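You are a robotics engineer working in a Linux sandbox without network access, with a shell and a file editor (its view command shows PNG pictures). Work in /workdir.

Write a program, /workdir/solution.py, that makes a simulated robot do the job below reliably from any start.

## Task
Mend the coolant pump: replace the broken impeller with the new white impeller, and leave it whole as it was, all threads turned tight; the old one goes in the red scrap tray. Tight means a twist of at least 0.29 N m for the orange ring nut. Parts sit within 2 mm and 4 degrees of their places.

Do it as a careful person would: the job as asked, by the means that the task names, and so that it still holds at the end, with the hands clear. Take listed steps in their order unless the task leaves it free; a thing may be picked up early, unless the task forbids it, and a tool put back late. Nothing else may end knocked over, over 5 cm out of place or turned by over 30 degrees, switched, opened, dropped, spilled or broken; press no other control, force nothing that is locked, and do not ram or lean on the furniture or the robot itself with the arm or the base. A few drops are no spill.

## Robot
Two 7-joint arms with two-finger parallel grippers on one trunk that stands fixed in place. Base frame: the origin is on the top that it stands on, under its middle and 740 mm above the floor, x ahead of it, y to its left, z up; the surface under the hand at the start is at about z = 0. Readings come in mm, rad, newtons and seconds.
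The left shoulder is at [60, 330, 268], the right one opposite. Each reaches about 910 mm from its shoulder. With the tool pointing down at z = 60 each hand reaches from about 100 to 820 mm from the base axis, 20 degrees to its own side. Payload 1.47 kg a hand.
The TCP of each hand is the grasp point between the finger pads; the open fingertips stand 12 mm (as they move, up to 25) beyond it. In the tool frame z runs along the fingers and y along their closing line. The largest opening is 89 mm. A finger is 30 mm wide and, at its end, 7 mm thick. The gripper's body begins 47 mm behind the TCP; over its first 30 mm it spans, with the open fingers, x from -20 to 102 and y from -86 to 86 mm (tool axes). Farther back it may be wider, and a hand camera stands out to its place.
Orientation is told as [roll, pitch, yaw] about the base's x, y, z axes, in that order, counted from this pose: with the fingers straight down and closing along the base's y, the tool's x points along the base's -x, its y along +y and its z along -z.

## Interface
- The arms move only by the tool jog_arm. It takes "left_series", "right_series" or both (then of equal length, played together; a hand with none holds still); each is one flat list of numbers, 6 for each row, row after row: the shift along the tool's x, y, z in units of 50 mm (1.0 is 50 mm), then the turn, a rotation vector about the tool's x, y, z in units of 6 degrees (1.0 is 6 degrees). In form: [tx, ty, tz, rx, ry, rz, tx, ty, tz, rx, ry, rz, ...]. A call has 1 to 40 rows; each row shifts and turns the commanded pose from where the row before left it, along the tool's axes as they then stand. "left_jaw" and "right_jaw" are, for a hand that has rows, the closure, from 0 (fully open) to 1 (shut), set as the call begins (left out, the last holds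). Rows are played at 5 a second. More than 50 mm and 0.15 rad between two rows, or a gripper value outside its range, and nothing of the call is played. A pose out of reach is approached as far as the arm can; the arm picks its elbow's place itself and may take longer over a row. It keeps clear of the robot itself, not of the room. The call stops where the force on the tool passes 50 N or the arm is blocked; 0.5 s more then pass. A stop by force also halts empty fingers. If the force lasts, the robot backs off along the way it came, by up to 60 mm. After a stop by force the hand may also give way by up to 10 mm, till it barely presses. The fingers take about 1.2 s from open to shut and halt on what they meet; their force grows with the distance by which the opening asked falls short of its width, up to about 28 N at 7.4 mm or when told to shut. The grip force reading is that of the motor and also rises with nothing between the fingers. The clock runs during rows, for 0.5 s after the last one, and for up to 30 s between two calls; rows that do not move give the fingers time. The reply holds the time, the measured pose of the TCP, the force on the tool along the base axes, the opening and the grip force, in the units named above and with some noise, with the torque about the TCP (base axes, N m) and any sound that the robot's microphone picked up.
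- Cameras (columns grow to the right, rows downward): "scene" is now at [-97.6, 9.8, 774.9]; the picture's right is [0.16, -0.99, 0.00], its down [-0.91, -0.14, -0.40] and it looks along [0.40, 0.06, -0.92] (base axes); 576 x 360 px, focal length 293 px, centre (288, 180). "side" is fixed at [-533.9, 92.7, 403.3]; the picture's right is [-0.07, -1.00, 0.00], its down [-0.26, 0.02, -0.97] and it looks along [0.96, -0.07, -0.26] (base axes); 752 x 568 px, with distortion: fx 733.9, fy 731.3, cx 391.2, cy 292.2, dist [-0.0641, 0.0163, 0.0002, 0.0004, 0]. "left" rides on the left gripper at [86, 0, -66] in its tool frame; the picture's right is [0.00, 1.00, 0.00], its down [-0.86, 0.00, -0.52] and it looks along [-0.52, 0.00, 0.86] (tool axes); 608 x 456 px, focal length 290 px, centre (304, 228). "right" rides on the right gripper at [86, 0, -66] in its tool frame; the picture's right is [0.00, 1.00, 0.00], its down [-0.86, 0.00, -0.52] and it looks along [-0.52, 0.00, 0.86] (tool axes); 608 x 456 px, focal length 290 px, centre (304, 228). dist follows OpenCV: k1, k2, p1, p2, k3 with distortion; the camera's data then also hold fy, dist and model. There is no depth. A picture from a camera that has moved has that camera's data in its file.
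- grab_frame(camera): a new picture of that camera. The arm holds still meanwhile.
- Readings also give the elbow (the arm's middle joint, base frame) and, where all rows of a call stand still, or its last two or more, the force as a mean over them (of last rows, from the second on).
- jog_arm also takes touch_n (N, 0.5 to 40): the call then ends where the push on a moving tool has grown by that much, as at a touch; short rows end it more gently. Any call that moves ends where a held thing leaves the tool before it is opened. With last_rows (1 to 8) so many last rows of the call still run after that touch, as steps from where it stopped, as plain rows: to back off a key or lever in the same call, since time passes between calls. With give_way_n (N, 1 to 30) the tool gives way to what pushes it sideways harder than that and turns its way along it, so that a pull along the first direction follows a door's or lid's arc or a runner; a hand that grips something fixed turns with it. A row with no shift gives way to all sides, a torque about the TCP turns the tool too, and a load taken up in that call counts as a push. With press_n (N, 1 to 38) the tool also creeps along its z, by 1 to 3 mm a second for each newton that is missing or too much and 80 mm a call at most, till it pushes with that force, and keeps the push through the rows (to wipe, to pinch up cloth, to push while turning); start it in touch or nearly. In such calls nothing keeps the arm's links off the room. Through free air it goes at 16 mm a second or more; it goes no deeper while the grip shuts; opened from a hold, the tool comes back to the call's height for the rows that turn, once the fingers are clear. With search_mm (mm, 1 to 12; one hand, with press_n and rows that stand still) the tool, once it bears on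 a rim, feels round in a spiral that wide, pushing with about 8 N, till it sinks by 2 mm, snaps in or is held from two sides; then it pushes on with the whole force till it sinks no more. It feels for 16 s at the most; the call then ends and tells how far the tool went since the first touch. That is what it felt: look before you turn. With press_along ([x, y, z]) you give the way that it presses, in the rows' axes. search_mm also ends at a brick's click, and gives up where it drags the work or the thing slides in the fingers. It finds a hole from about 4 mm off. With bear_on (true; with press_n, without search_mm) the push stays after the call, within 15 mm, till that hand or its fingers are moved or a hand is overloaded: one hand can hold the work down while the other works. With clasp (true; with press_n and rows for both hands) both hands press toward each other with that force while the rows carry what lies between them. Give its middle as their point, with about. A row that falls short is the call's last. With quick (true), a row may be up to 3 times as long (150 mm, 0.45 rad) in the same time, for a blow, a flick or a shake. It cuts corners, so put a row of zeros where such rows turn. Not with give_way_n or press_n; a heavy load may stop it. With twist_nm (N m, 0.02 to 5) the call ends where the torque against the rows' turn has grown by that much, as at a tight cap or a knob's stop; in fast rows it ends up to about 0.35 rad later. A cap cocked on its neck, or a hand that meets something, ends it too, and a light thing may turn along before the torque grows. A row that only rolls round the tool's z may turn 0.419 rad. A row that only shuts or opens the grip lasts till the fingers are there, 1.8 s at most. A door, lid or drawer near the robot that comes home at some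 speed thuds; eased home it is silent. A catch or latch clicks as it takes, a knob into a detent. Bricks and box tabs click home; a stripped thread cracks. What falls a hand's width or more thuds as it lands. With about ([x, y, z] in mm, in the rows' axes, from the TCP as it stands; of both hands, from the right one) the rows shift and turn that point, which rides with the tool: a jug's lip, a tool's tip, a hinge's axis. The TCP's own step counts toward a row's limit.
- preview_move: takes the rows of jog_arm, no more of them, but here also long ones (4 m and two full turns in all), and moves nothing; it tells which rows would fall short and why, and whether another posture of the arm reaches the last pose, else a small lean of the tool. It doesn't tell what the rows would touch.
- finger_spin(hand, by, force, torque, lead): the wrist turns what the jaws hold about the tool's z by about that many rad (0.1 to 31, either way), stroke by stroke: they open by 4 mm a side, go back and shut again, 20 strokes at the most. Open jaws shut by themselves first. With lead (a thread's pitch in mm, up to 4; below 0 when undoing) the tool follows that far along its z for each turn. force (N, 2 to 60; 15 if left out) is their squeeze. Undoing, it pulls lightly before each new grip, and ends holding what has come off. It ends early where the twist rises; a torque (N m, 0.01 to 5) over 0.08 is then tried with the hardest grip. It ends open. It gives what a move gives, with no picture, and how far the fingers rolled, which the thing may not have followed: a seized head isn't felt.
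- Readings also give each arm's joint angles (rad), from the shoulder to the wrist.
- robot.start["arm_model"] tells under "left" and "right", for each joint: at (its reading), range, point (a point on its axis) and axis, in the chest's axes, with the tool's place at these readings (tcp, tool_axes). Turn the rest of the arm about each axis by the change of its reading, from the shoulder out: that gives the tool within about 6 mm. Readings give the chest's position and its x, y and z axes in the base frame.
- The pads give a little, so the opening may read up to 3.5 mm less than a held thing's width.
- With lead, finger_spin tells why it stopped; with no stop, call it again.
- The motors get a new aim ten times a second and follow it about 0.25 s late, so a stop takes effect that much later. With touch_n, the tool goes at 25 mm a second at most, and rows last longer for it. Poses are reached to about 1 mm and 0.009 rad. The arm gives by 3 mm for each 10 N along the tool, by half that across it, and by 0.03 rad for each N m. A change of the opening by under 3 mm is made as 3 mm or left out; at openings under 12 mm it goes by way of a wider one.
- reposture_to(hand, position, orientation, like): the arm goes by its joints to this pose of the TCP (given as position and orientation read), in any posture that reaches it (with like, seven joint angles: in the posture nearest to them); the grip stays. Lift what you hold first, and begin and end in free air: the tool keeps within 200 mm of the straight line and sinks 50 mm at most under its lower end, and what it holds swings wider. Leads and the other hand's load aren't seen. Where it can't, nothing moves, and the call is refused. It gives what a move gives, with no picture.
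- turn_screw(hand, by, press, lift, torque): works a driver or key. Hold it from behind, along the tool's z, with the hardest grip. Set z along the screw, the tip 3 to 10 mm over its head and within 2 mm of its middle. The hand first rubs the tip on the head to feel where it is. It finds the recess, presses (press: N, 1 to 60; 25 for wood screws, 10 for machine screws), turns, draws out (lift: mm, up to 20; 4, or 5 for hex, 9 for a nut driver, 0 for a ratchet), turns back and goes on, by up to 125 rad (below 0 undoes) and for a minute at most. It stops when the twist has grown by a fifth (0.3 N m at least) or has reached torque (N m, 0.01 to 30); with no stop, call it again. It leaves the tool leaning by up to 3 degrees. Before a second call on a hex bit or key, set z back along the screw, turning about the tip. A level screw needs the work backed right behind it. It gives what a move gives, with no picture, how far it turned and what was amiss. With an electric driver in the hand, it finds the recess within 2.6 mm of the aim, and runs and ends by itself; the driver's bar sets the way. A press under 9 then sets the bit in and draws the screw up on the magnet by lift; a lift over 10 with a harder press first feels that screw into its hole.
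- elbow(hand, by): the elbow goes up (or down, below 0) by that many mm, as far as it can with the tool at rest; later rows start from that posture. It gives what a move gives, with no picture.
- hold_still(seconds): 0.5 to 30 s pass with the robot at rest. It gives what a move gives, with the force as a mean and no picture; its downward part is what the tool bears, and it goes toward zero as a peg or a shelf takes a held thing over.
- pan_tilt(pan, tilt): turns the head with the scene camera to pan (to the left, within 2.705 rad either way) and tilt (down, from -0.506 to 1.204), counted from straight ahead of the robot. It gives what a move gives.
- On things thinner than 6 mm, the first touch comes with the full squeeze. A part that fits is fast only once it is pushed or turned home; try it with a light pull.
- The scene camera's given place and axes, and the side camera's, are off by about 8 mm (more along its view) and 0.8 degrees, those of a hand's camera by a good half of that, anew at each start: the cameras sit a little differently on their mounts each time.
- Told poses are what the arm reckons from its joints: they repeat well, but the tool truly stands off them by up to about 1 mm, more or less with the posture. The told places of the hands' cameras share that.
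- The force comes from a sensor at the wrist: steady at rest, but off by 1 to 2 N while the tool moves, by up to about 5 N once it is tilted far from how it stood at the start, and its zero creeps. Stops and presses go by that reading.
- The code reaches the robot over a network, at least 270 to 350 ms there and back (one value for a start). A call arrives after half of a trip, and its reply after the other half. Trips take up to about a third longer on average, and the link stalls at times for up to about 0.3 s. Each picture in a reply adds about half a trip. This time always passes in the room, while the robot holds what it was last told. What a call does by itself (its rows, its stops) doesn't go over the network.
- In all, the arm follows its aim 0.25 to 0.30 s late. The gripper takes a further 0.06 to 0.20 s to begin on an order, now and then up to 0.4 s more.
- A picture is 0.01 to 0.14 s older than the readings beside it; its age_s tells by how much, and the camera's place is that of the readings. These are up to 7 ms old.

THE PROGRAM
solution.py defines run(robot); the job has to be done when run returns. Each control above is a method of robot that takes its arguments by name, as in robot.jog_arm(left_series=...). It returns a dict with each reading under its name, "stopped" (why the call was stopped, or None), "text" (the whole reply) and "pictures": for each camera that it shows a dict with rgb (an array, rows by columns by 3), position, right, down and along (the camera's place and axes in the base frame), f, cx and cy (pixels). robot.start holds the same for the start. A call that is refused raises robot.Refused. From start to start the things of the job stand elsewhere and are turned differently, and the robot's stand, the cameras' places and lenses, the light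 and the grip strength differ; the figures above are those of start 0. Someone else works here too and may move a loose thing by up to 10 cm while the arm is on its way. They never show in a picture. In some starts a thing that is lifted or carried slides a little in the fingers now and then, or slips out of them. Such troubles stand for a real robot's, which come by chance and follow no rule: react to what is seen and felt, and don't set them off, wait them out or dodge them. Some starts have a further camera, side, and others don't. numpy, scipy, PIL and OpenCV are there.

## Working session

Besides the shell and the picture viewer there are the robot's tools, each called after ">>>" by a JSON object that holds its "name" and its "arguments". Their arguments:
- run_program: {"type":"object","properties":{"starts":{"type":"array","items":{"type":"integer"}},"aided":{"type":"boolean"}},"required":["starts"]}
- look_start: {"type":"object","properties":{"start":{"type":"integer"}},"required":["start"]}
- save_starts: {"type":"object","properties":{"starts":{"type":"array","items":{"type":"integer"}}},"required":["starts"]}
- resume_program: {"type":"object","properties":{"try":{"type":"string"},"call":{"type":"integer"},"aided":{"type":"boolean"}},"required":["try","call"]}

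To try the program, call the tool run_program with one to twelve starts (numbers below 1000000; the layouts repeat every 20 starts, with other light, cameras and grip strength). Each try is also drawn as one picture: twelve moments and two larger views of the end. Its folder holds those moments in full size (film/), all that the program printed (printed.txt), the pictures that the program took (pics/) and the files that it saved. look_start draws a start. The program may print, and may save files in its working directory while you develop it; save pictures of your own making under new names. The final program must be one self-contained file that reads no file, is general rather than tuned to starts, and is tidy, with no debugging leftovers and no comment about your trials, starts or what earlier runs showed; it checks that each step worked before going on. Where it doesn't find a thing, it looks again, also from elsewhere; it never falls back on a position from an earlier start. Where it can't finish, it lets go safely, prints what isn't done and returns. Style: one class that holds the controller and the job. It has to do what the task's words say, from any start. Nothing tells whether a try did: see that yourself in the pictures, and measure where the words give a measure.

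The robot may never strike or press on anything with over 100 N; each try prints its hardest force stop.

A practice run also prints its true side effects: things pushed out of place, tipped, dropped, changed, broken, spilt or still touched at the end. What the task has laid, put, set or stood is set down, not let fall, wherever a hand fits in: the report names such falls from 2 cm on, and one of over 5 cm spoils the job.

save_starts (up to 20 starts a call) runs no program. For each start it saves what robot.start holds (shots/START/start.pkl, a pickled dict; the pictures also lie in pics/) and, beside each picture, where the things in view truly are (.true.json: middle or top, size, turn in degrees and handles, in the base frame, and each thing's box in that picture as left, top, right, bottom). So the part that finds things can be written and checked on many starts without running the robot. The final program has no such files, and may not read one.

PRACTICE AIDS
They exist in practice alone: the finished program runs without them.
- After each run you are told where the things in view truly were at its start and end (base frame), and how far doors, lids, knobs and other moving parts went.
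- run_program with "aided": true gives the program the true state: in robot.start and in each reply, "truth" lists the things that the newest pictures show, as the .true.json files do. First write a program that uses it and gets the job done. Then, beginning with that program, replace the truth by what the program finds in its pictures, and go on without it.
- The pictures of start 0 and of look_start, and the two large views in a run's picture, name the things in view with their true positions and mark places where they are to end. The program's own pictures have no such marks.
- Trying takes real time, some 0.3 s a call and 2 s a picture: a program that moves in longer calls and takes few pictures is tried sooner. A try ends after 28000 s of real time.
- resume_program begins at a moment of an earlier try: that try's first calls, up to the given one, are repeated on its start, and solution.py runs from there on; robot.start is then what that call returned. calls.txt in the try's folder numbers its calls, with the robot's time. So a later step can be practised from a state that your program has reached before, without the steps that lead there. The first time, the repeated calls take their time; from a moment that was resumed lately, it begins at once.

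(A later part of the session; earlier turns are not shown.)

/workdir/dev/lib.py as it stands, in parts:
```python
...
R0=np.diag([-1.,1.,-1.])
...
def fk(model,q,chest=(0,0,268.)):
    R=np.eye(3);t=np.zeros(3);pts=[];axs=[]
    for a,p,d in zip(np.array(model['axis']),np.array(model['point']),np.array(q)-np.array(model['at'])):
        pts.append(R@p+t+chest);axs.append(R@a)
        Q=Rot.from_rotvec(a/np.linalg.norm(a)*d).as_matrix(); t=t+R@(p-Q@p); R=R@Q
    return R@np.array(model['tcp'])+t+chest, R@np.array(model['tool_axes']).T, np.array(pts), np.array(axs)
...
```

View /tmp/a.png

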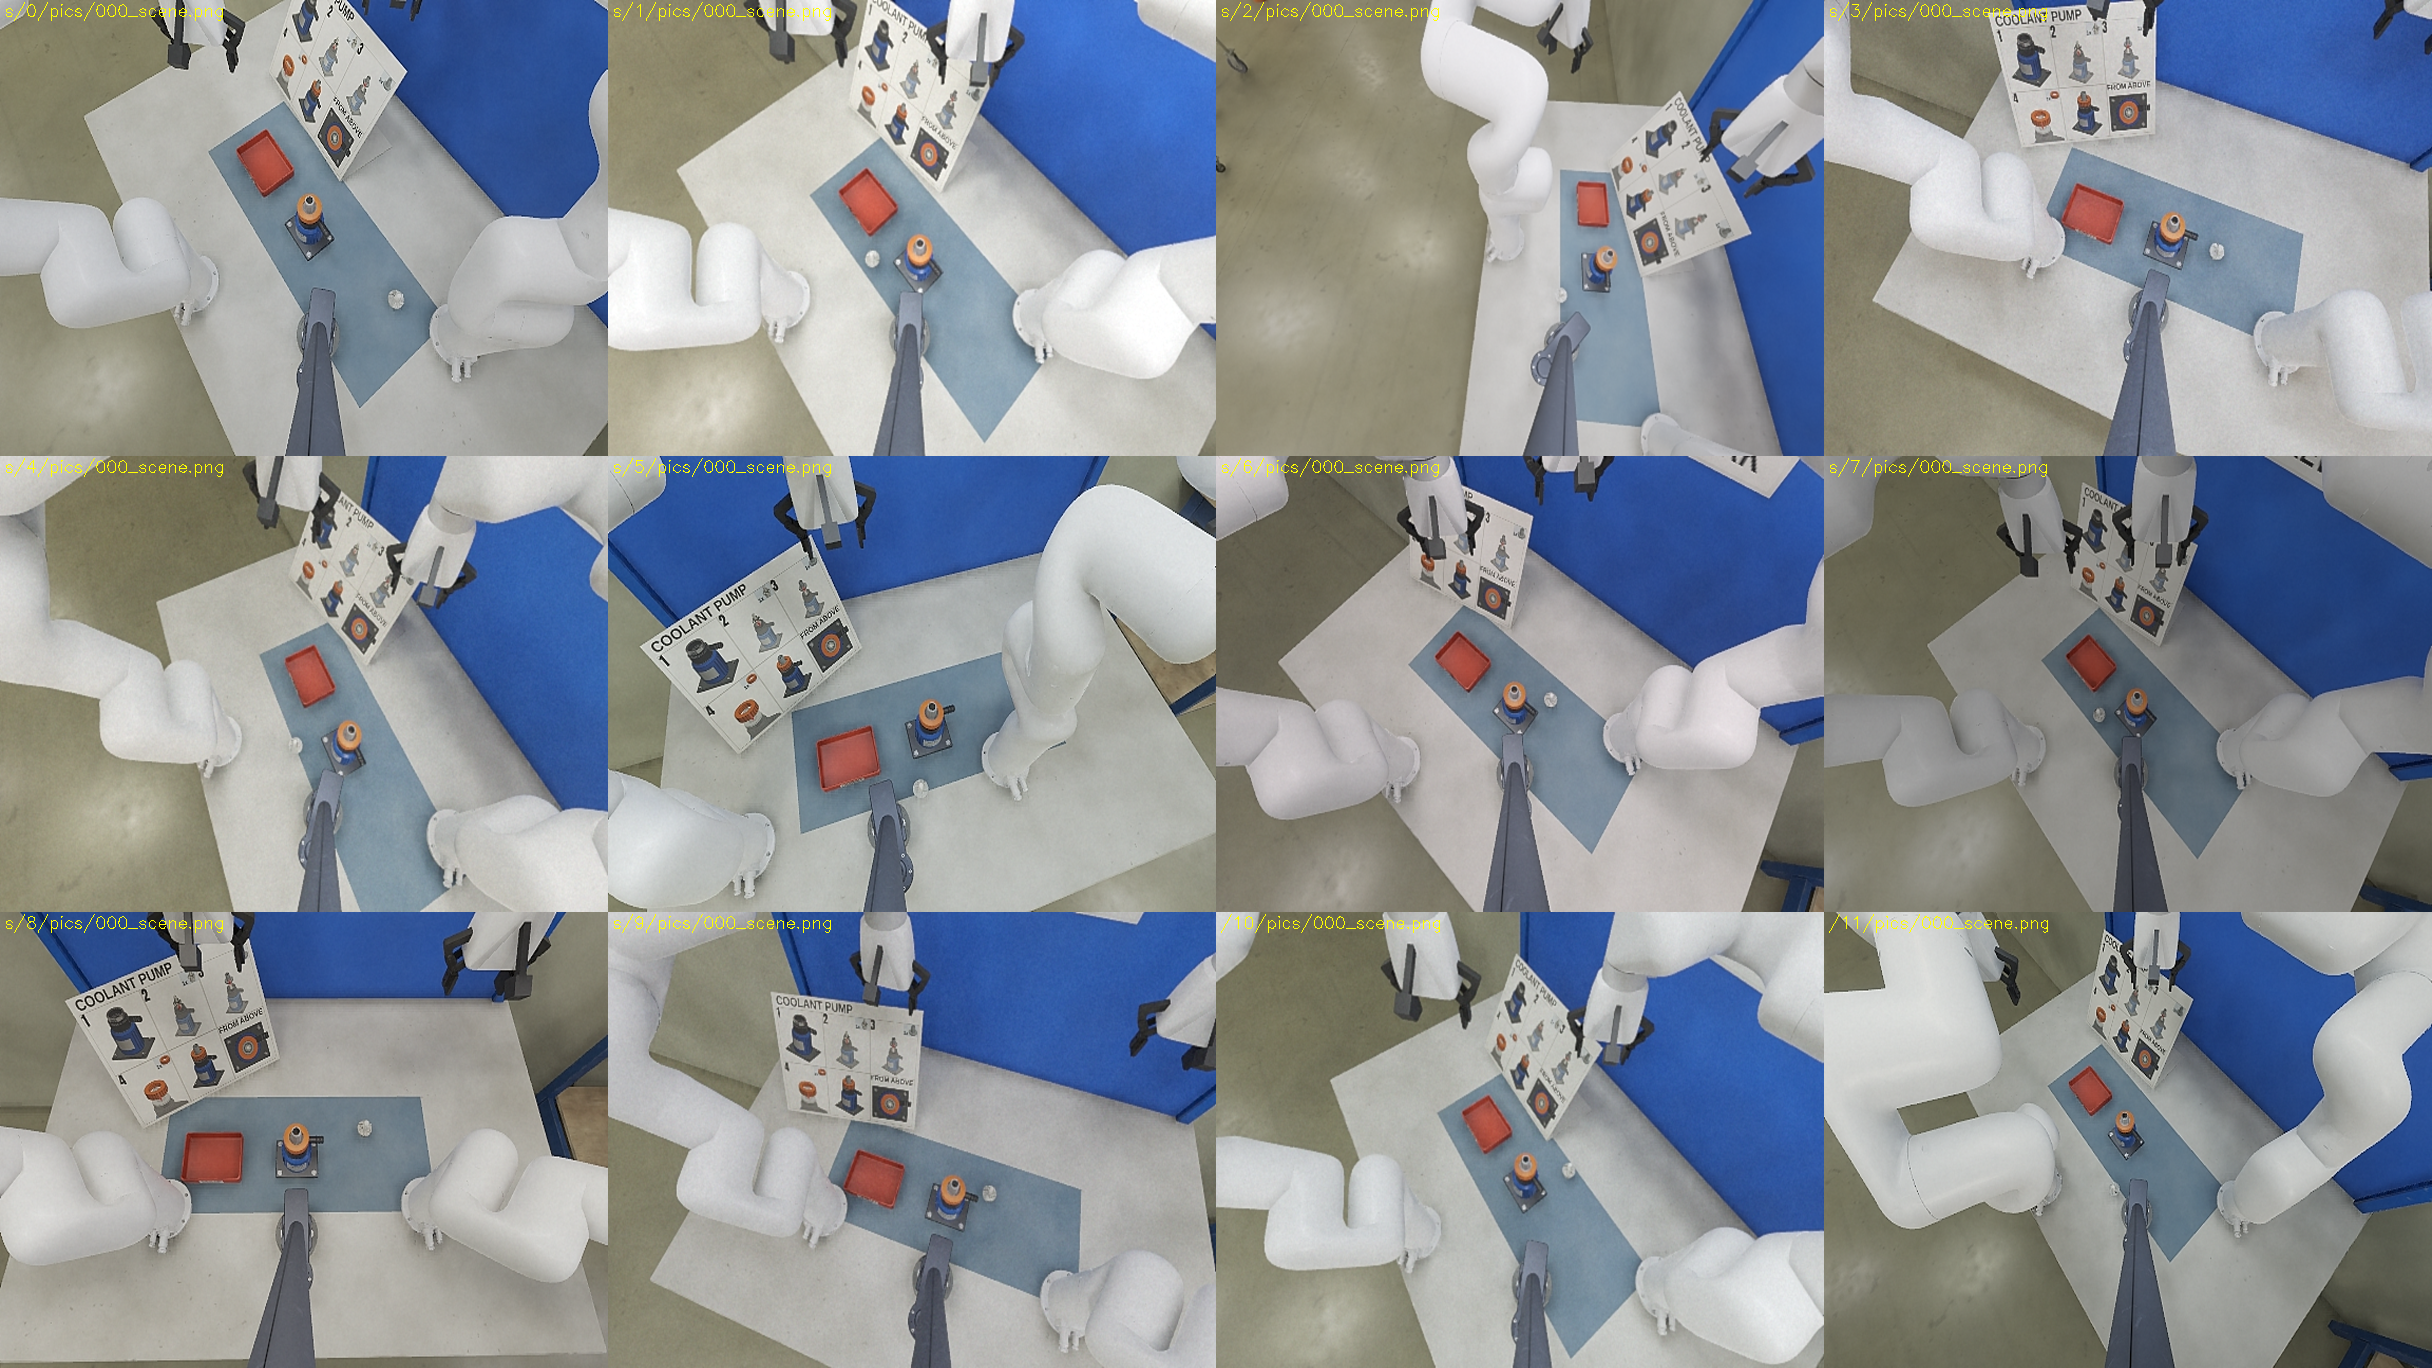

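View /tmp/b.png

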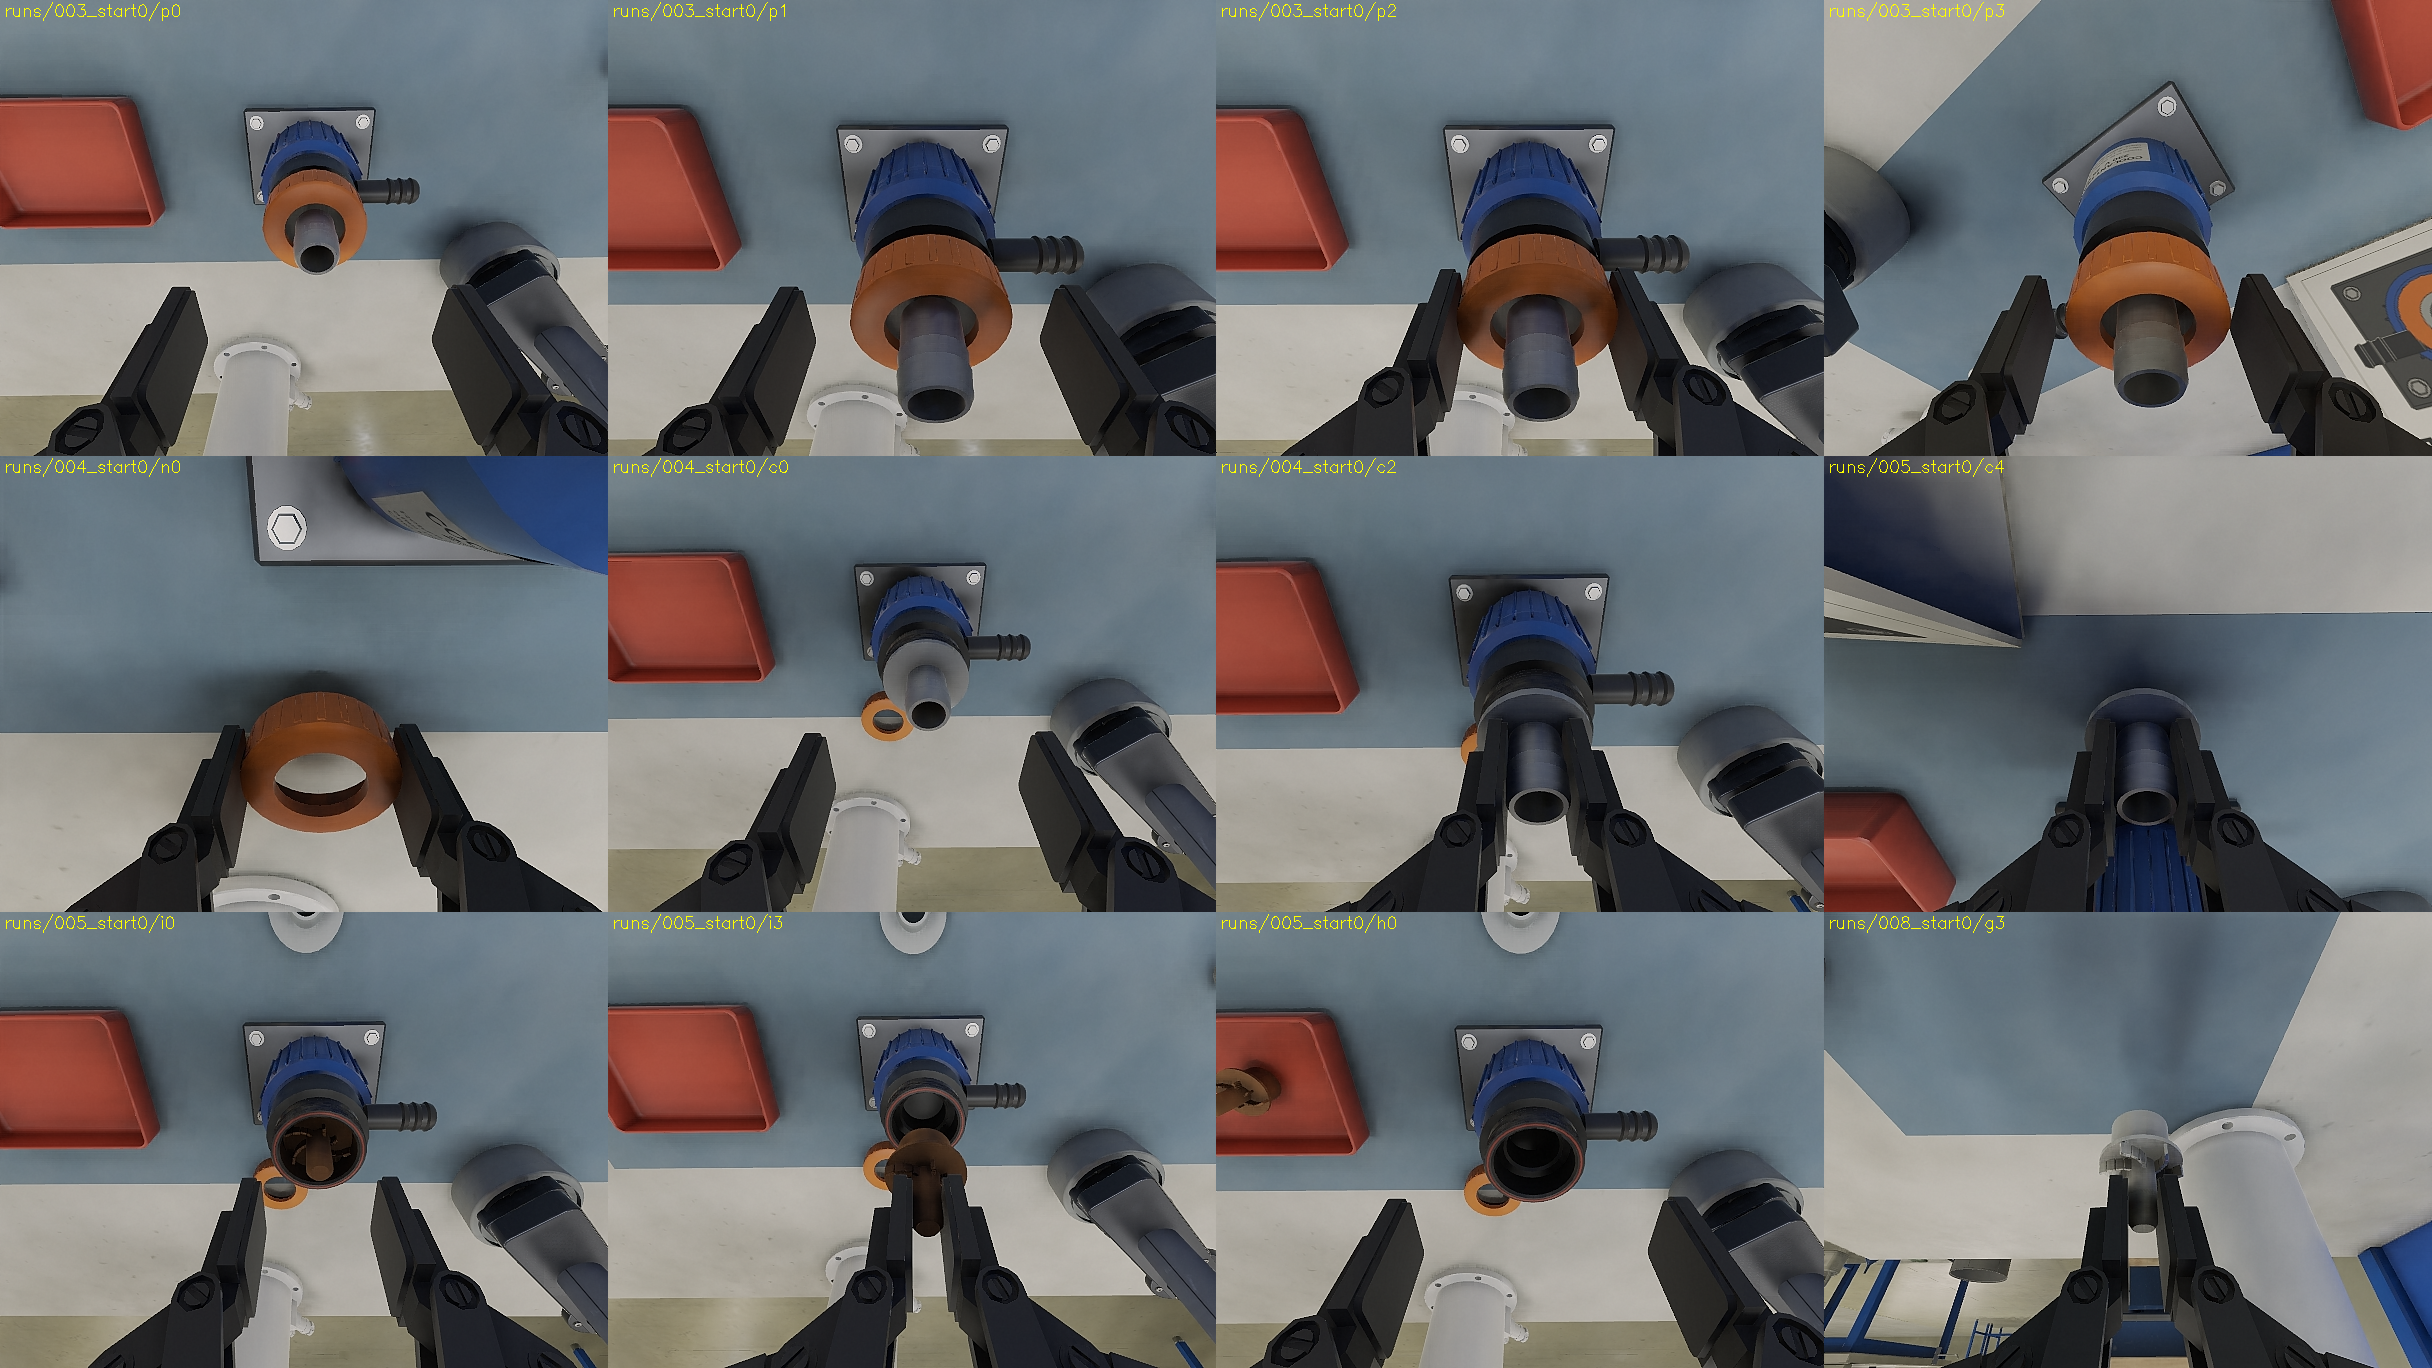

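```bash
cd /workdir; cat > /tmp/l.py <<'E'
import json,glob,pickle,numpy as np
for i in range(20):
    T={}
    for f in glob.glob(f'shots/{i}/pics/*.true.json'):
        for t in json.load(open(f))['things']:
            if 'centre' in t: T[t['name']]=t
    s=pickle.load(open(f'shots/{i}/start.pkl','rb'))
    p=np.array(T['orange ring nut']['centre']); w=np.array(T['white impeller']['centre']); tr=np.array(T['red scrap tray']['centre']); L=T['leaflet']
    a=np.radians(T['orange ring nut']['yaw']); u=-np.array([np.cos(a),np.sin(a)]); v=np.array([u[1],-u[0]])
    uv=lambda q:(int((q[:2]-p[:2])@u),int((q[:2]-p[:2])@v))
    d=lambda q,y:int(np.hypot(q[0]-60,q[1]-y))
    print(i,T['orange ring nut']['yaw'],p,'imp',w,'uv',uv(w),'L',d(w,330),'R',d(w,-330),'mast',int(np.hypot(*w[:2])),'| leaf uv',uv(np.array(L['centre'])),L['yaw']-T['orange ring nut']['yaw'],'| l',np.round(s['left_position']),'r',np.round(s['right_position']),s['left_orientation'][2],s['right_orientation'][2],list(s['pictures']))
print(s['arm_model']['left'])
print(s['text'])
E
python3 /tmp/l.py
```

```text
0 -135.0 [226.  57. 120.] imp [ 103. -179.   27.] uv (-253, 79) L 510 R 157 mast 206 | leaf uv (257, 258) -4.0 | l [366. 282. 331.] r [529. -64. 342.] -0.002 0.002 ['scene', 'right', 'left', 'side']
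1 -135.0 [156. -14. 120.] imp [162. 111.  27.] uv (92, -84) L 241 R 452 mast 196 | leaf uv (316, 257) 5.0 | l [342. 190. 409.] r [381. -90. 352.] 0.0 0.0 ['scene', 'right', 'left', 'side']
2 -135.0 [226.  57. 120.] imp [86. 87. 27.] uv (-77, -120) L 244 R 417 mast 122 | leaf uv (219, 210) 10.0 | l [428. 479. 339.] r [391. -10. 393.] 0.002 0.002 ['scene', 'right', 'left', 'side']
3 -90.0 [170.   0. 120.] imp [ 195. -133.   27.] uv (-133, 24) L 482 R 238 mast 236 | leaf uv (357, 280) 26.0 | l [342. 188. 405.] r [ 550. -330.  358.] -0.002 -0.001 ['scene', 'right', 'left', 'side']
4 -135.0 [156. -14. 120.] imp [117. 117.  27.] uv (65, -120) L 220 R 450 mast 165 | leaf uv (398, 228) 13.0 | l [339. 196. 433.] r [386. -71. 332.] 0.002 0.0 ['scene', 'right', 'left', 'side']
5 -90.0 [ 170. -150.  120.] imp [ 55. -93.  27.] uv (57, -115) L 423 R 237 mast 108 | leaf uv (361, 272) 28.0 | l [391. -10. 390.] r [ 186. -710.  380.] -0.001 0.0 ['scene', 'right', 'left', 'side']
6 -135.0 [156. -14. 120.] imp [ 173. -124.   27.] uv (-65, 89) L 467 R 234 mast 212 | leaf uv (398, 226) 12.0 | l [376. 109. 340.] r [ 367. -135.  440.] 0.0 0.002 ['scene', 'right', 'left', 'side']
7 -135.0 [156. -14. 120.] imp [151. 103.  27.] uv (79, -86) L 244 R 442 mast 182 | leaf uv (318, 268) 12.0 | l [342. 191. 358.] r [317. -45. 403.] 0.002 0.0 ['scene', 'right', 'left', 'side']
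8 -90.0 [170.   0. 120.] imp [ 236. -185.   27.] uv (-185, 65) L 544 R 228 mast 299 | leaf uv (282, 257) 27.0 | l [362. 149. 369.] r [ 327. -330.  357.] 0.002 0.002 ['scene', 'right', 'left', 'side']
9 -90.0 [170.   0. 120.] imp [ 231. -103.   27.] uv (-103, 60) L 465 R 284 mast 252 | leaf uv (376, 234) 9.0 | l [403. 228. 346.] r [ 434. -330.  358.] 0.0 -0.002 ['scene', 'right', 'left', 'side']
10 -135.0 [226.  57. 120.] imp [286. -68.  27.] uv (-45, 130) L 457 R 346 mast 293 | leaf uv (274, 239) -2.0 | l [310. 239. 433.] r [383. -83. 338.] 0.0 0.0 ['scene', 'right', 'left', 'side']
11 -135.0 [226.  57. 120.] imp [61. 82. 27.] uv (-98, -134) L 248 R 412 mast 102 | leaf uv (282, 277) 4.0 | l [335. 365. 408.] r [463.  -3. 357.] 0.0 0.0 ['scene', 'right', 'left', 'side']
12 -135.0 [156. -14. 120.] imp [230. -70.  27.] uv (12, 91) L 434 R 310 mast 240 | leaf uv (287, 263) 16.0 | l [373. 121. 344.] r [ 359. -156.  360.] 0.0 0.0 ['scene', 'right', 'left', 'side']
13 -135.0 [226.  57. 120.] imp [284. -56.  27.] uv (-38, 120) L 446 R 353 mast 289 | leaf uv (303, 219) 3.0 | l [326. 217. 409.] r [456. -75. 390.] 0.0 0.002 ['scene', 'right', 'left', 'side']
14 -135.0 [226.  57. 120.] imp [128.  83.  27.] uv (-50, -87) L 256 R 418 mast 152 | leaf uv (333, 251) -5.0 | l [372. 379. 337.] r [460. -51. 364.] 0.0 0.0 ['scene', 'right', 'left', 'side']
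15 -90.0 [170. -50. 120.] imp [ 181. -161.   27.] uv (-111, 10) L 505 R 207 mast 242 | leaf uv (342, 276) 18.0 | l [389.  44. 310.] r [ 413. -283.  340.] 0.0 0.0 ['scene', 'right', 'left', 'side']
16 -135.0 [297. 127. 120.] imp [131.  68.  27.] uv (-159, -75) L 271 R 404 mast 147 | leaf uv (304, 232) 9.0 | l [424. 442. 410.] r [462. -19. 355.] 0.0 0.0 ['scene', 'right', 'left', 'side']
17 -90.0 [170. -50. 120.] imp [335. -81.  27.] uv (-31, 165) L 494 R 370 mast 344 | leaf uv (234, 303) 17.0 | l [362. 150. 344.] r [ 396. -240.  334.] 0.0 0.0 ['scene', 'right', 'left', 'side']Traceback (most recent call last):
  File "/tmp/l.py", line 8, in <module>
    p=np.array(T['orange ring nut']['centre']); w=np.array(T['white impeller']['centre']); tr=np.array(T['red scrap tray']['centre']); L=T['leaflet']
                                                                                                       ~^^^^^^^^^^^^^^^^^^
KeyError: 'red scrap tray'
```

```bash
cd /workdir; for r in 003 004 005 008; do echo $r; grep -o "^[a-z0-9. -]* t [0-9.]* p \[[^]]*\] o \[[^]]*\]\|q \[[^]]*\]" runs/${r}_start0/printed.txt | paste - - | cut -c1-190 | head -24; done
```

```text
003
go t 3.5 p [260.1, 99.8, 300.2] o [0.0, -0.005, 1.571]	q [0.623, -0.607, 0.178, 2.368, 0.099, 1.379, -0.82]
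go t 6.2 p [225.9, 56.9, 200.1] o [0.007, 0.001, 2.354]	q [0.51, -0.553, 0.468, 2.58, 0.279, 1.08, -0.005]
go t 8.9 p [226.4, 56.9, 133.0] o [0.0, 0.002, 2.363]	q [0.501, -0.428, 0.534, 2.698, 0.288, 0.838, 0.021]
jaw 0.60 t 11.2 p [225.8, 56.3, 133.5] o [0.002, 0.002, 2.361]	q [0.503, -0.429, 0.534, 2.697, 0.29, 0.84, 0.021]
turn t 13.4 p [225.8, 56.3, 133.5] o [0.0, 0.002, 2.463]	q [0.485, -0.433, 0.552, 2.697, 0.3, 0.841, 0.113]
turn t 14.6 p [225.8, 56.3, 133.6] o [0.0, 0.002, 2.564]	q [0.468, -0.436, 0.569, 2.695, 0.311, 0.845, 0.206]
turn t 16.0 p [225.9, 56.3, 133.6] o [0.0, 0.0, 2.672]	q [0.449, -0.442, 0.588, 2.693, 0.321, 0.848, 0.304]
turn t 17.2 p [225.9, 56.3, 133.7] o [0.0, 0.0, 2.773]	q [0.429, -0.447, 0.607, 2.691, 0.333, 0.852, 0.396]
turn t 18.5 p [225.9, 56.3, 133.8] o [0.0, 0.0, 2.882]	q [0.41, -0.45, 0.627, 2.69, 0.346, 0.857, 0.496]
turn t 19.7 p [225.9, 56.3, 133.8] o [0.0, -0.002, 2.986]	q [0.391, -0.457, 0.644, 2.69, 0.358, 0.86, 0.59]
turn t 22.6 p [225.9, 56.5, 134.0] o [0.0, 0.003, -2.669]	q [0.278, -0.501, 0.759, 2.684, 0.436, 0.885, 1.157]
turn t 25.5 p [225.9, 56.7, 134.0] o [-0.006, 0.002, -2.04]	q [0.159, -0.555, 0.869, 2.672, 0.529, 0.927, 1.71]
turn t 28.4 p [225.7, 56.8, 133.4] o [0.0, 0.005, -1.41]	q [0.033, -0.646, 0.988, 2.662, 0.644, 0.986, 2.25]
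q [0.087, -0.595, 0.932, 2.66, 0.588, 0.963, 2.297]	q [0.134, -0.576, 0.892, 2.663, 0.557, 0.948, 2.321]
004
q [0.166, -0.564, 0.852, 2.67, 0.539, 0.941, 2.206]	q [0.017, -0.698, 0.977, 2.651, 0.677, 1.038, 2.965]
go t 143.6 p [225.3, 57.0, 193.7] o [-0.01, -0.002, -0.656]	q [-0.01, -0.81, 0.894, 2.56, 0.651, 1.239, 2.941]
go t 149.0 p [169.9, 109.8, 200.2] o [0.0, 0.0, -2.354]	q [0.539, -0.913, 0.49, 2.759, 0.401, 1.26, 1.513]
go t 153.0 p [170.4, 160.0, 199.2] o [0.002, -0.002, 2.351]	q [0.929, -1.028, 0.054, 2.873, 0.051, 1.299, 0.152]
go t 156.6 p [170.2, 160.7, 40.7] o [0.0, 0.005, 2.361]	q [1.801, -1.04, -1.237, 3.086, -1.211, 1.058, 0.963]
go t 158.8 p [170.4, 160.8, 34.2] o [0.0, 0.019, 2.361]	q [1.799, -1.016, -1.272, 3.096, -1.264, 1.018, 0.979]
jaw 0.15 t 160.2 p [170.7, 160.4, 36.6] o [0.0, 0.005, 2.365]	q [1.812, -1.016, -1.262, 3.086, -1.234, 1.03, 0.974]
go t 161.9 p [169.7, 159.9, 89.1] o [0.0, -0.007, 2.347]	q [1.778, -1.204, -0.997, 3.044, -0.963, 1.264, 0.895]
go t 164.4 p [169.3, 159.9, 199.9] o [0.0, 0.002, 2.357]	q [1.871, -1.311, -0.644, 2.822, -0.62, 1.569, 0.897]
go t 166.4 p [226.6, 57.1, 200.1] o [0.0, 0.002, 2.357]	q [2.152, -0.899, -0.942, 2.532, -0.714, 1.321, 0.867]
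go t 169.0 p [226.2, 56.9, 150.2] o [0.0, 0.0, 2.357]	q [2.168, -0.855, -1.066, 2.618, -0.799, 1.175, 0.887]
jaw 1.00 t 171.1 p [226.1, 56.8, 150.3] o [0.002, 0.0, 2.357]	q [2.168, -0.857, -1.066, 2.618, -0.799, 1.175, 0.887]
go t 175.8 p [225.7, 56.7, 199.7] o [0.002, 0.002, 2.357]	q [2.145, -0.892, -0.937, 2.534, -0.705, 1.312, 0.864]
005
go t 178.4 p [310.9, -19.8, 199.7] o [-0.007, -0.002, 2.356]	q [2.499, -0.668, -1.339, 2.183, -0.698, 1.236, 0.709]
go t 180.6 p [308.5, -20.0, 50.5] o [-0.002, 0.0, 2.355]	q [2.791, -0.716, -1.824, 2.32, -0.965, 0.885, 0.845]
go t 183.7 p [310.2, -20.7, 36.6] o [0.0, 0.0, 2.355]	q [2.829, -0.735, -1.878, 2.314, -1.002, 0.862, 0.862]
jaw 0.50 t 185.1 p [310.2, -20.6, 36.5] o [0.0, 0.0, 2.355]	q [2.829, -0.735, -1.878, 2.314, -1.002, 0.862, 0.862]
go t 186.8 p [309.4, -19.6, 90.3] o [0.0, 0.0, 2.355]	q [2.688, -0.677, -1.679, 2.311, -0.866, 0.958, 0.787]
go t 188.9 p [310.8, -20.3, 200.2] o [0.007, 0.002, 2.363]	q [2.487, -0.668, -1.333, 2.189, -0.689, 1.222, 0.707]
go t 191.0 p [225.7, 57.5, 179.8] o [-0.005, 0.0, 2.354]	q [2.14, -0.867, -0.977, 2.573, -0.733, 1.255, 0.864]
go t 194.0 p [226.5, 57.0, 147.3] o [0.0, -0.005, 2.355]	q [2.159, -0.833, -1.07, 2.62, -0.785, 1.155, 0.871]
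jaw 1.00 t 196.1 p [226.5, 56.9, 147.4] o [0.001, -0.005, 2.355]	q [2.159, -0.833, -1.07, 2.62, -0.785, 1.155, 0.871]
go t 198.2 p [225.5, 56.8, 149.0] o [0.0, 0.0, 2.354]	q [2.154, -0.834, -1.059, 2.623, -0.785, 1.157, 0.876]
go t 199.9 p [226.4, 57.0, 151.1] o [0.0, 0.0, 2.354]	q [2.152, -0.838, -1.056, 2.618, -0.78, 1.162, 0.871]
go t 201.7 p [226.2, 56.9, 152.8] o [0.0, 0.0, 2.363]	q [2.149, -0.838, -1.049, 2.616, -0.775, 1.166, 0.878]
go t 203.3 p [225.5, 56.6, 154.5] o [0.0, 0.0, 2.354]	q [2.149, -0.84, -1.044, 2.615, -0.771, 1.173, 0.871]
go t 206.6 p [226.5, 58.1, 210.5] o [0.0, 0.0, 2.354]	q [2.133, -0.89, -0.909, 2.515, -0.682, 1.339, 0.85]
go t 210.0 p [381.6, 213.0, 208.8] o [0.0, -0.002, 2.356]	q [1.777, -1.145, -1.059, 2.414, -0.916, 1.56, 0.372]
go t 212.2 p [381.5, 211.0, 80.2] o [0.0, 0.0, 2.356]	q [1.812, -1.166, -1.422, 2.574, -1.227, 1.309, 0.443]
go t 215.2 p [381.9, 211.1, 67.4] o [0.0, 0.0, 2.356]	q [1.826, -1.161, -1.468, 2.578, -1.26, 1.281, 0.45]
jaw 0.50 t 216.9 p [381.9, 211.1, 67.3] o [0.0, 0.0, 2.356]	q [1.826, -1.161, -1.468, 2.578, -1.26, 1.281, 0.45]
go t 218.5 p [382.1, 212.6, 120.4] o [0.0, 0.0, 2.356]	q [1.78, -1.157, -1.293, 2.543, -1.114, 1.379, 0.408]
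go t 220.4 p [381.2, 212.1, 199.9] o [-0.002, 0.006, 2.357]	q [1.765, -1.143, -1.075, 2.438, -0.934, 1.529, 0.374]
go t 223.3 p [226.8, 56.9, 170.3] o [0.002, -0.004, 2.36]	q [2.169, -0.888, -1.023, 2.581, -0.771, 1.246, 0.888]
go t 225.6 p [180.4, 102.8, 139.7] o [0.0, 0.005, 2.354]	q [2.014, -1.031, -0.915, 2.822, -0.806, 1.239, 0.962]
go t 227.5 p [180.6, 102.9, 220.6] o [0.004, 0.0, 2.357]	q [2.044, -1.086, -0.726, 2.651, -0.63, 1.468, 0.939]
go t 230.3 p [111.7, -144.5, 156.7] o [-0.007, 0.004, 3.045]	q [2.529, 0.246, -1.115, 2.112, 0.265, 0.942, 1.171]
008
go t 256.1 p [110.1, -120.4, 210.1] o [-0.002, -0.347, -2.361]	q [2.353, -0.279, -0.963, 2.34, 0.086, 0.768, 2.11]
go t 258.4 p [76.9, -204.4, 120.2] o [0.0, -0.349, -2.356]	q [2.365, 0.4, -0.958, 2.107, 0.915, 0.777, 1.599]
go t 262.5 p [62.5, -220.2, 64.6] o [0.0, -0.349, -2.355]	q [2.255, 0.552, -0.803, 2.054, 1.086, 0.726, 1.504]
jaw 1.00 t 264.8 p [62.4, -220.1, 64.6] o [0.0, -0.349, -2.355]	q [2.255, 0.552, -0.803, 2.054, 1.086, 0.724, 1.504]
go t 267.6 p [81.7, -189.1, 123.2] o [0.0, -0.349, -2.355]	q [2.396, 0.339, -0.986, 2.166, 0.874, 0.747, 1.606]
go t 270.1 p [148.8, -78.9, 219.4] o [0.002, -0.351, -2.356]	q [2.218, -0.461, -0.93, 2.416, -0.086, 0.833, 2.147]
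go t 274.1 p [232.4, 50.2, 203.4] o [0.0, -0.353, 2.359]	q [2.463, -0.742, -1.253, 2.225, -0.487, 1.545, 0.74]
go t 279.9 p [232.0, 50.4, 149.1] o [0.005, -0.347, 2.358]	q [2.505, -0.731, -1.381, 2.318, -0.548, 1.393, 0.733]
jaw 0.70 t 281.8 p [232.0, 50.4, 149.1] o [0.005, -0.347, 2.358]	q [2.505, -0.731, -1.381, 2.318, -0.548, 1.393, 0.733]
go t 283.5 p [225.4, 57.3, 200.0] o [0.0, -0.345, 2.351]	q [2.421, -0.749, -1.215, 2.269, -0.489, 1.529, 0.742]
go t 285.4 p [226.0, 56.8, 179.6] o [-0.005, -0.002, 2.358]	q [2.164, -0.885, -0.991, 2.566, -0.747, 1.271, 0.881]
go t 287.5 p [311.9, -20.7, 200.5] o [0.003, -0.004, 2.358]	q [2.501, -0.677, -1.34, 2.178, -0.698, 1.237, 0.707]
go t 289.8 p [310.3, -19.6, 79.6] o [0.002, 0.005, 2.349]	q [2.705, -0.702, -1.709, 2.318, -0.909, 0.942, 0.806]
go t 292.5 p [310.7, -19.5, 36.0] o [0.0, 0.001, 2.358]	q [2.822, -0.74, -1.874, 2.318, -1.011, 0.862, 0.869]
jaw 1.00 t 294.3 p [310.7, -19.5, 36.1] o [0.0, 0.001, 2.358]	q [2.82, -0.74, -1.874, 2.318, -1.011, 0.862, 0.869]
go t 296.4 p [312.0, -20.6, 200.4] o [0.0, -0.003, 2.356]	q [2.503, -0.672, -1.342, 2.178, -0.695, 1.237, 0.705]
go t 298.4 p [225.9, 57.0, 199.2] o [-0.002, -0.001, 2.356]	q [2.143, -0.885, -0.939, 2.534, -0.703, 1.311, 0.862]
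go t 303.5 p [225.7, 56.5, 149.7] o [-0.002, 0.0, 2.356]	q [2.154, -0.831, -1.058, 2.62, -0.78, 1.157, 0.874]
jaw 0.50 t 305.6 p [225.7, 56.5, 149.7] o [-0.002, 0.0, 2.356]	q [2.154, -0.831, -1.058, 2.62, -0.78, 1.157, 0.874]
go t 307.3 p [225.9, 57.1, 200.5] o [-0.002, 0.0, 2.356]	q [2.135, -0.88, -0.93, 2.534, -0.695, 1.309, 0.855]
go t 311.4 p [170.9, 159.7, 200.0] o [0.0, 0.003, 0.785]	q [2.145, -1.529, -0.752, 2.784, -0.773, 1.785, -0.457]
go t 313.6 p [170.3, 160.0, 69.4] o [0.002, 0.004, 0.789]	q [1.958, -1.557, -1.274, 3.033, -1.271, 1.588, -0.499]
go t 317.1 p [171.3, 159.5, 23.3] o [-0.002, -0.003, 0.78]	q [1.95, -1.478, -1.532, 3.056, -1.529, 1.484, -0.497]
jaw 0.60 t 318.8 p [171.2, 159.4, 23.4] o [-0.004, -0.003, 0.78]	q [1.95, -1.478, -1.532, 3.056, -1.529, 1.484, -0.497]
```

```bash
cd /workdir; sed -i "s/; tr=np.array(T\['red scrap tray'\]\['centre'\])//" /tmp/l.py; python3 /tmp/l.py | tail -n +18 | cut -c1-1500
cat > /tmp/ik.py <<'E'
import sys; sys.path.insert(0,'/workdir/dev')
from lib import *
M=pickle.load(open('/workdir/shots/0/start.pkl','rb'))['arm_model']['left']
def follow(q,p1,R1,n=40,W=np.ones(7)):
    q=np.array(q,float); p0,Ra,_,_=fk(M,q); rv=Rot.from_matrix(R1@Ra.T).as_rotvec()
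    for i in range(1,n+1):
        pt=p0+(p1-p0)*i/n; Rt=Rot.from_rotvec(rv*i/n).as_matrix()@Ra
        for k in range(2):
            p,R,pts,ax=fk(M,q)
            J=np.vstack([np.cross(ax,p-pts).T/1000,ax.T]); e=np.r_[(pt-p)/1000,Rot.from_matrix(Rt@R.T).as_rotvec()]
            q=q+W*np.linalg.pinv(J*W)@e if False else q+W*(np.linalg.pinv(J*W)@e)
    return q
D=[([225.9,56.9,200.1],[0,0,2.354],[0.51,-0.553,0.468,2.58,0.279,1.08,-0.005]),
([226.4,56.9,133.0],[0,0,2.363],[0.501,-0.428,0.534,2.698,0.288,0.838,0.021]),
([225.9,56.3,133.8],[0,0,2.986],[0.391,-0.457,0.644,2.69,0.358,0.86,0.59]),
([225.7,56.8,133.4],[0,0,-1.41],[0.033,-0.646,0.988,2.662,0.644,0.986,2.25]),None,
([225.3,57.0,193.7],[0,0,-0.656],[-0.01,-0.81,0.894,2.56,0.651,1.239,2.941]),
([169.9,109.8,200.2],[0,0,-2.354],[0.539,-0.913,0.49,2.759,0.401,1.26,1.513]),
([170.4,160.0,199.2],[0,0,2.351],[0.929,-1.028,0.054,2.873,0.051,1.299,0.152]),
([170.2,160.7,40.7],[0,0,2.361],[1.801,-1.04,-1.237,3.086,-1.211,1.058,0.963]),None,
([225.7,56.7,199.7],[0,0,2.357],[2.145,-0.892,-0.937,2.534,-0.705,1.312,0.864]),
([310.9,-19.8,199.7],[0,0,2.356],[2.499,-0.668,-1.339,2.183,-0.698,1.236,0.709]),
([308.5,-20.0,50.5],[0,0,2.355],[2.791,-0.716,-1.824,2.32,-0.965,0.885,0.845]),None,
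([226.5,58.1,210.5],[0,0,2.354],[2.133,-0.89,-0.909,2.515,-0.682,1.339,0.85]),
([381.6,213.0,208.8],[0,0,2.356],[1.777,-1.145,-1.059,2.414,-0.916,1.56,0.372]),
([381.5,211.0,80.2],[0,0,2.356],[1.812,-1.166,-1.422,2.574,-1.227,1.309,0.443]),]
for a,b in zip(D,D[1:]):
    if a and b:
        q=follow(a[2],np.array(b[0]),Rot.from_euler('xyz',b[1]).as_matrix()@R0)
        print(np.round(q,3),np.round(q-b[2],2))
E
python3 /tmp/ik.py
```

```text
17 -90.0 [170. -50. 120.] imp [335. -81.  27.] uv (-31, 165) L 494 R 370 mast 344 | leaf uv (234, 303) 17.0 | l [362. 150. 344.] r [ 396. -240.  334.] 0.0 0.0 ['scene', 'right', 'left', 'side']
18 -90.0 [170. -50. 120.] imp [ 310. -117.   27.] uv (-67, 140) L 512 R 328 mast 331 | leaf uv (270, 324) 9.0 | l [385.  74. 418.] r [ 323. -222.  426.] 0.0 0.0 ['scene', 'right', 'left', 'side']
19 -90.0 [170. -50. 120.] imp [ 39. -97.  27.] uv (-46, -131) L 427 R 233 mast 104 | leaf uv (341, 263) 28.0 | l [374. 116. 393.] r [ 326. -217.  375.] 0.0 0.0 ['scene', 'right', 'left', 'side']
{'at': [0.68365, -0.30683, -0.06946, 1.8778, -0.02094, 1.57062, -2.5234], 'range': [[-3.05433, 3.05433], [-2.02458, 2.05949], [-3.05433, 3.05433], [-0.05236, 3.15905], [-3.05433, 3.05433], [-1.65806, 3.10669], [-3.05433, 3.05433]], 'point': [[60.0, 330.0, 0.0], [60.0, 330.0, 0.0], [-8.6, 385.9, 279.3], [32.4, 357.2, 295.2], [312.6, 160.2, 372.4], [312.6, 160.2, 372.4], [374.5, 116.2, 275.3]], 'axis': [[0.0, 0.0, -1.0], [0.6317, 0.7752, 0.0], [0.2342, -0.1908, -0.9533], [0.5788, 0.8152, -0.021], [-0.8153, 0.579, 0.0008], [0.579, 0.8153, -0.0001], [0.0006, -0.0003, 1.0]], 'slides': [False, False, False, False, False, False, False], 'tcp': [374.4, 116.3, 125.5], 'tool_axes': [[-1.0, -0.0008, 0.0006], [-0.0008, 1.0, 0.0003], [-0.0006, 0.0003, -1.0]]}
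time: 0.0
left_position: [374.2, 116.5, 393.4]
left_orientation: [0.0, 0.0, 0.0]
left_contact_force: [0.0, 0.0, 0.0]
left_torque: [0.0, 0.0, 0.0]
left_grip_width: 88.9
left_grip_force: 0.1
left_joint angles: [0.684, -0.307, -0.07, 1.878, -0.021, 1.571, -2.524]
left_elbow: [32.0, 356.9, 562.9]
right_position: [326.4, -217.0, 375.1]
right_orientation: [-0.002, 0.002, 0.0]
right_contact_force: [0.0, 0.0, 0.0]
right_torque: [0.0, 0.0, 0.0]
right_grip_width: 88.9
right_grip_force: 0.0
right_joint angles: [1.091, -0.712, -0.428, 2.155, -0.276, 1.649, -2.405]
right_elbow: [7.9, -478.1, 520.8]
chest position: [0.1, -0.1, 267.9]
chest axes: [[1.0, 0.0, 0.0], [0.0, 1.0, 0.0], [0.0, 0.0, 1.0]]
head pan, tilt: [-0.105, 1.25]
[ 0.498 -0.427  0.536  2.697  0.289  0.839  0.02 ] [-0.  0.  0. -0.  0.  0. -0.]
[ 0.388 -0.459  0.649  2.69   0.361  0.859  0.587] [-0. -0.  0.  0.  0. -0. -0.]
[ 0.041 -0.645  0.982  2.666  0.646  0.98   2.248] [ 0.01  0.   -0.01  0.    0.   -0.01 -0.  ]
[ 0.545 -0.912  0.484  2.76   0.397  1.258  1.516] [ 0.01  0.   -0.01  0.   -0.   -0.    0.  ]
[ 0.93  -1.03   0.055  2.874  0.049  1.298  0.154] [ 0. -0.  0.  0. -0. -0.  0.]
[ 0.946 -0.577  0.086  3.181  0.092  0.538  0.159] [-0.85  0.46  1.32  0.1   1.3  -0.52 -0.8 ]
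[ 2.492 -0.667 -1.336  2.187 -0.693  1.227  0.704] [-0.01  0.    0.    0.    0.   -0.01 -0.01]
[ 2.79  -0.716 -1.823  2.321 -0.965  0.884  0.845] [-0.  0.  0.  0.  0. -0.  0.]
[ 1.774 -1.144 -1.058  2.414 -0.917  1.559  0.37 ] [-0.  0.  0.  0. -0. -0. -0.]
[ 1.813 -1.166 -1.423  2.573 -1.227  1.309  0.443] [ 0. -0. -0. -0.  0.  0.  0.]
```

```bash
cd /workdir; python3 - <<'E'
import cv2,numpy as np
L=[]
for f,c in [('003_start0/p1',(220,210,430,430)),('004_start0/n0',(220,200,430,420)),('004_start0/c0',(250,150,390,296)),('005_start0/c4',(230,200,410,390)),('005_start0/i0',(250,150,390,296)),('005_start0/h0',(250,160,390,306)),('008_start0/g3',(250,180,390,326)),('008_start0/g2',(250,130,390,276))]:
    im=cv2.imread(f'runs/{f}.png')[c[1]:c[3],c[0]:c[2]]
    im=(255*(im/255.)**0.65).astype(np.uint8)
    L.append(cv2.putText(cv2.resize(im,(500,520),interpolation=cv2.INTER_CUBIC),f,(4,16),0,0.55,(0,255,255),1))
cv2.imwrite('/tmp/b.png',np.vstack([np.hstack(L[:4]),np.hstack(L[4:])]))
import pickle
s=pickle.load(open('shots/0/start.pkl','rb'))
print(s['arm_model']['right']); print({k:v for k,v in s['pictures']['left'].items() if k!='rgb'}); print(s.keys())
E
ls runs/00[2-8]*/*.pkl | sed 's/runs\///; s/_start0//; s/.pkl//' | tr '\n' ' '
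```

```text
{'at': [0.04904, 0.2529, 0.55955, 1.43833, -0.13422, 1.48824, -2.53876], 'range': [[-3.05433, 3.05433], [-2.02458, 2.05949], [-3.05433, 3.05433], [-0.05236, 3.15905], [-3.05433, 3.05433], [-1.65806, 3.10669], [-3.05433, 3.05433]], 'point': [[60.0, -330.0, 0.0], [60.0, -330.0, 0.0], [133.2, -326.4, 283.7], [174.9, -296.5, 272.6], [466.7, -107.2, 321.0], [466.7, -107.2, 321.0], [529.2, -64.0, 224.0]], 'axis': [[0.0, 0.0, 1.0], [-0.049, 0.9988, 0.0], [0.2498, 0.0123, 0.9682], [-0.5548, 0.8213, 0.1328], [0.8196, 0.567, -0.0823], [-0.5689, 0.8224, -0.0005], [0.0005, -0.0003, -1.0]], 'slides': [False, False, False, False, False, False, False], 'tcp': [529.3, -64.0, 74.2], 'tool_axes': [[-1.0, -0.0024, -0.0005], [-0.0024, 1.0, -0.0003], [0.0005, -0.0003, -1.0]]}
{'position': array([279.4, 282.3, 397.3]), 'right': array([0.0018, 1.    , 0.0025]), 'down': array([ 0.8556, -0.0028,  0.5177]), 'along': array([ 0.5177,  0.0011, -0.8556]), 'f': 290.3, 'cx': 304.0, 'cy': 228.0, 'age_s': 0.097}
dict_keys(['stopped', 'text', 'time', 'left_position', 'left_orientation', 'left_contact_force', 'left_torque', 'left_grip_width', 'left_grip_force', 'left_joint angles', 'left_elbow', 'right_position', 'right_orientation', 'right_contact_force', 'right_torque', 'right_grip_width', 'right_grip_force', 'right_joint angles', 'right_elbow', 'chest position', 'chest axes', 'head pan, tilt', 'pictures', 'arm_model'])
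002/imp0 002/imp1 002/imp2 002/leaf0 002/leaf1 002/leaf2 002/leaf3 002/leaf4 002/leaf5 002/pump0 002/pump1 003/p0 003/p1 003/p2 003/p3 004/c0 004/c0s 004/c1 004/c2 004/c3 004/c3s 004/n0 004/n1 004/s0 004/s1 004/up 004/ups 005/c4 005/c5 005/h0 005/h1 005/i0 005/i1 005/i2 005/i3 005/i3s 005/i4 005/i5 005/w0 005/w1 005/w2 005/w2s 005/w3 006/k0 006/k1 006/k1s 006/k2 006/k2s 006/w0 006/w1 006/w2 006/w3 008/c0 008/c1 008/c2 008/c3 008/g0 008/g1 008/g2 008/g2s 008/g3 008/g4 008/g4s 008/g5 008/g6 008/g7 008/n0 008/n1 008/n2 008/n3 008/n3s 
```

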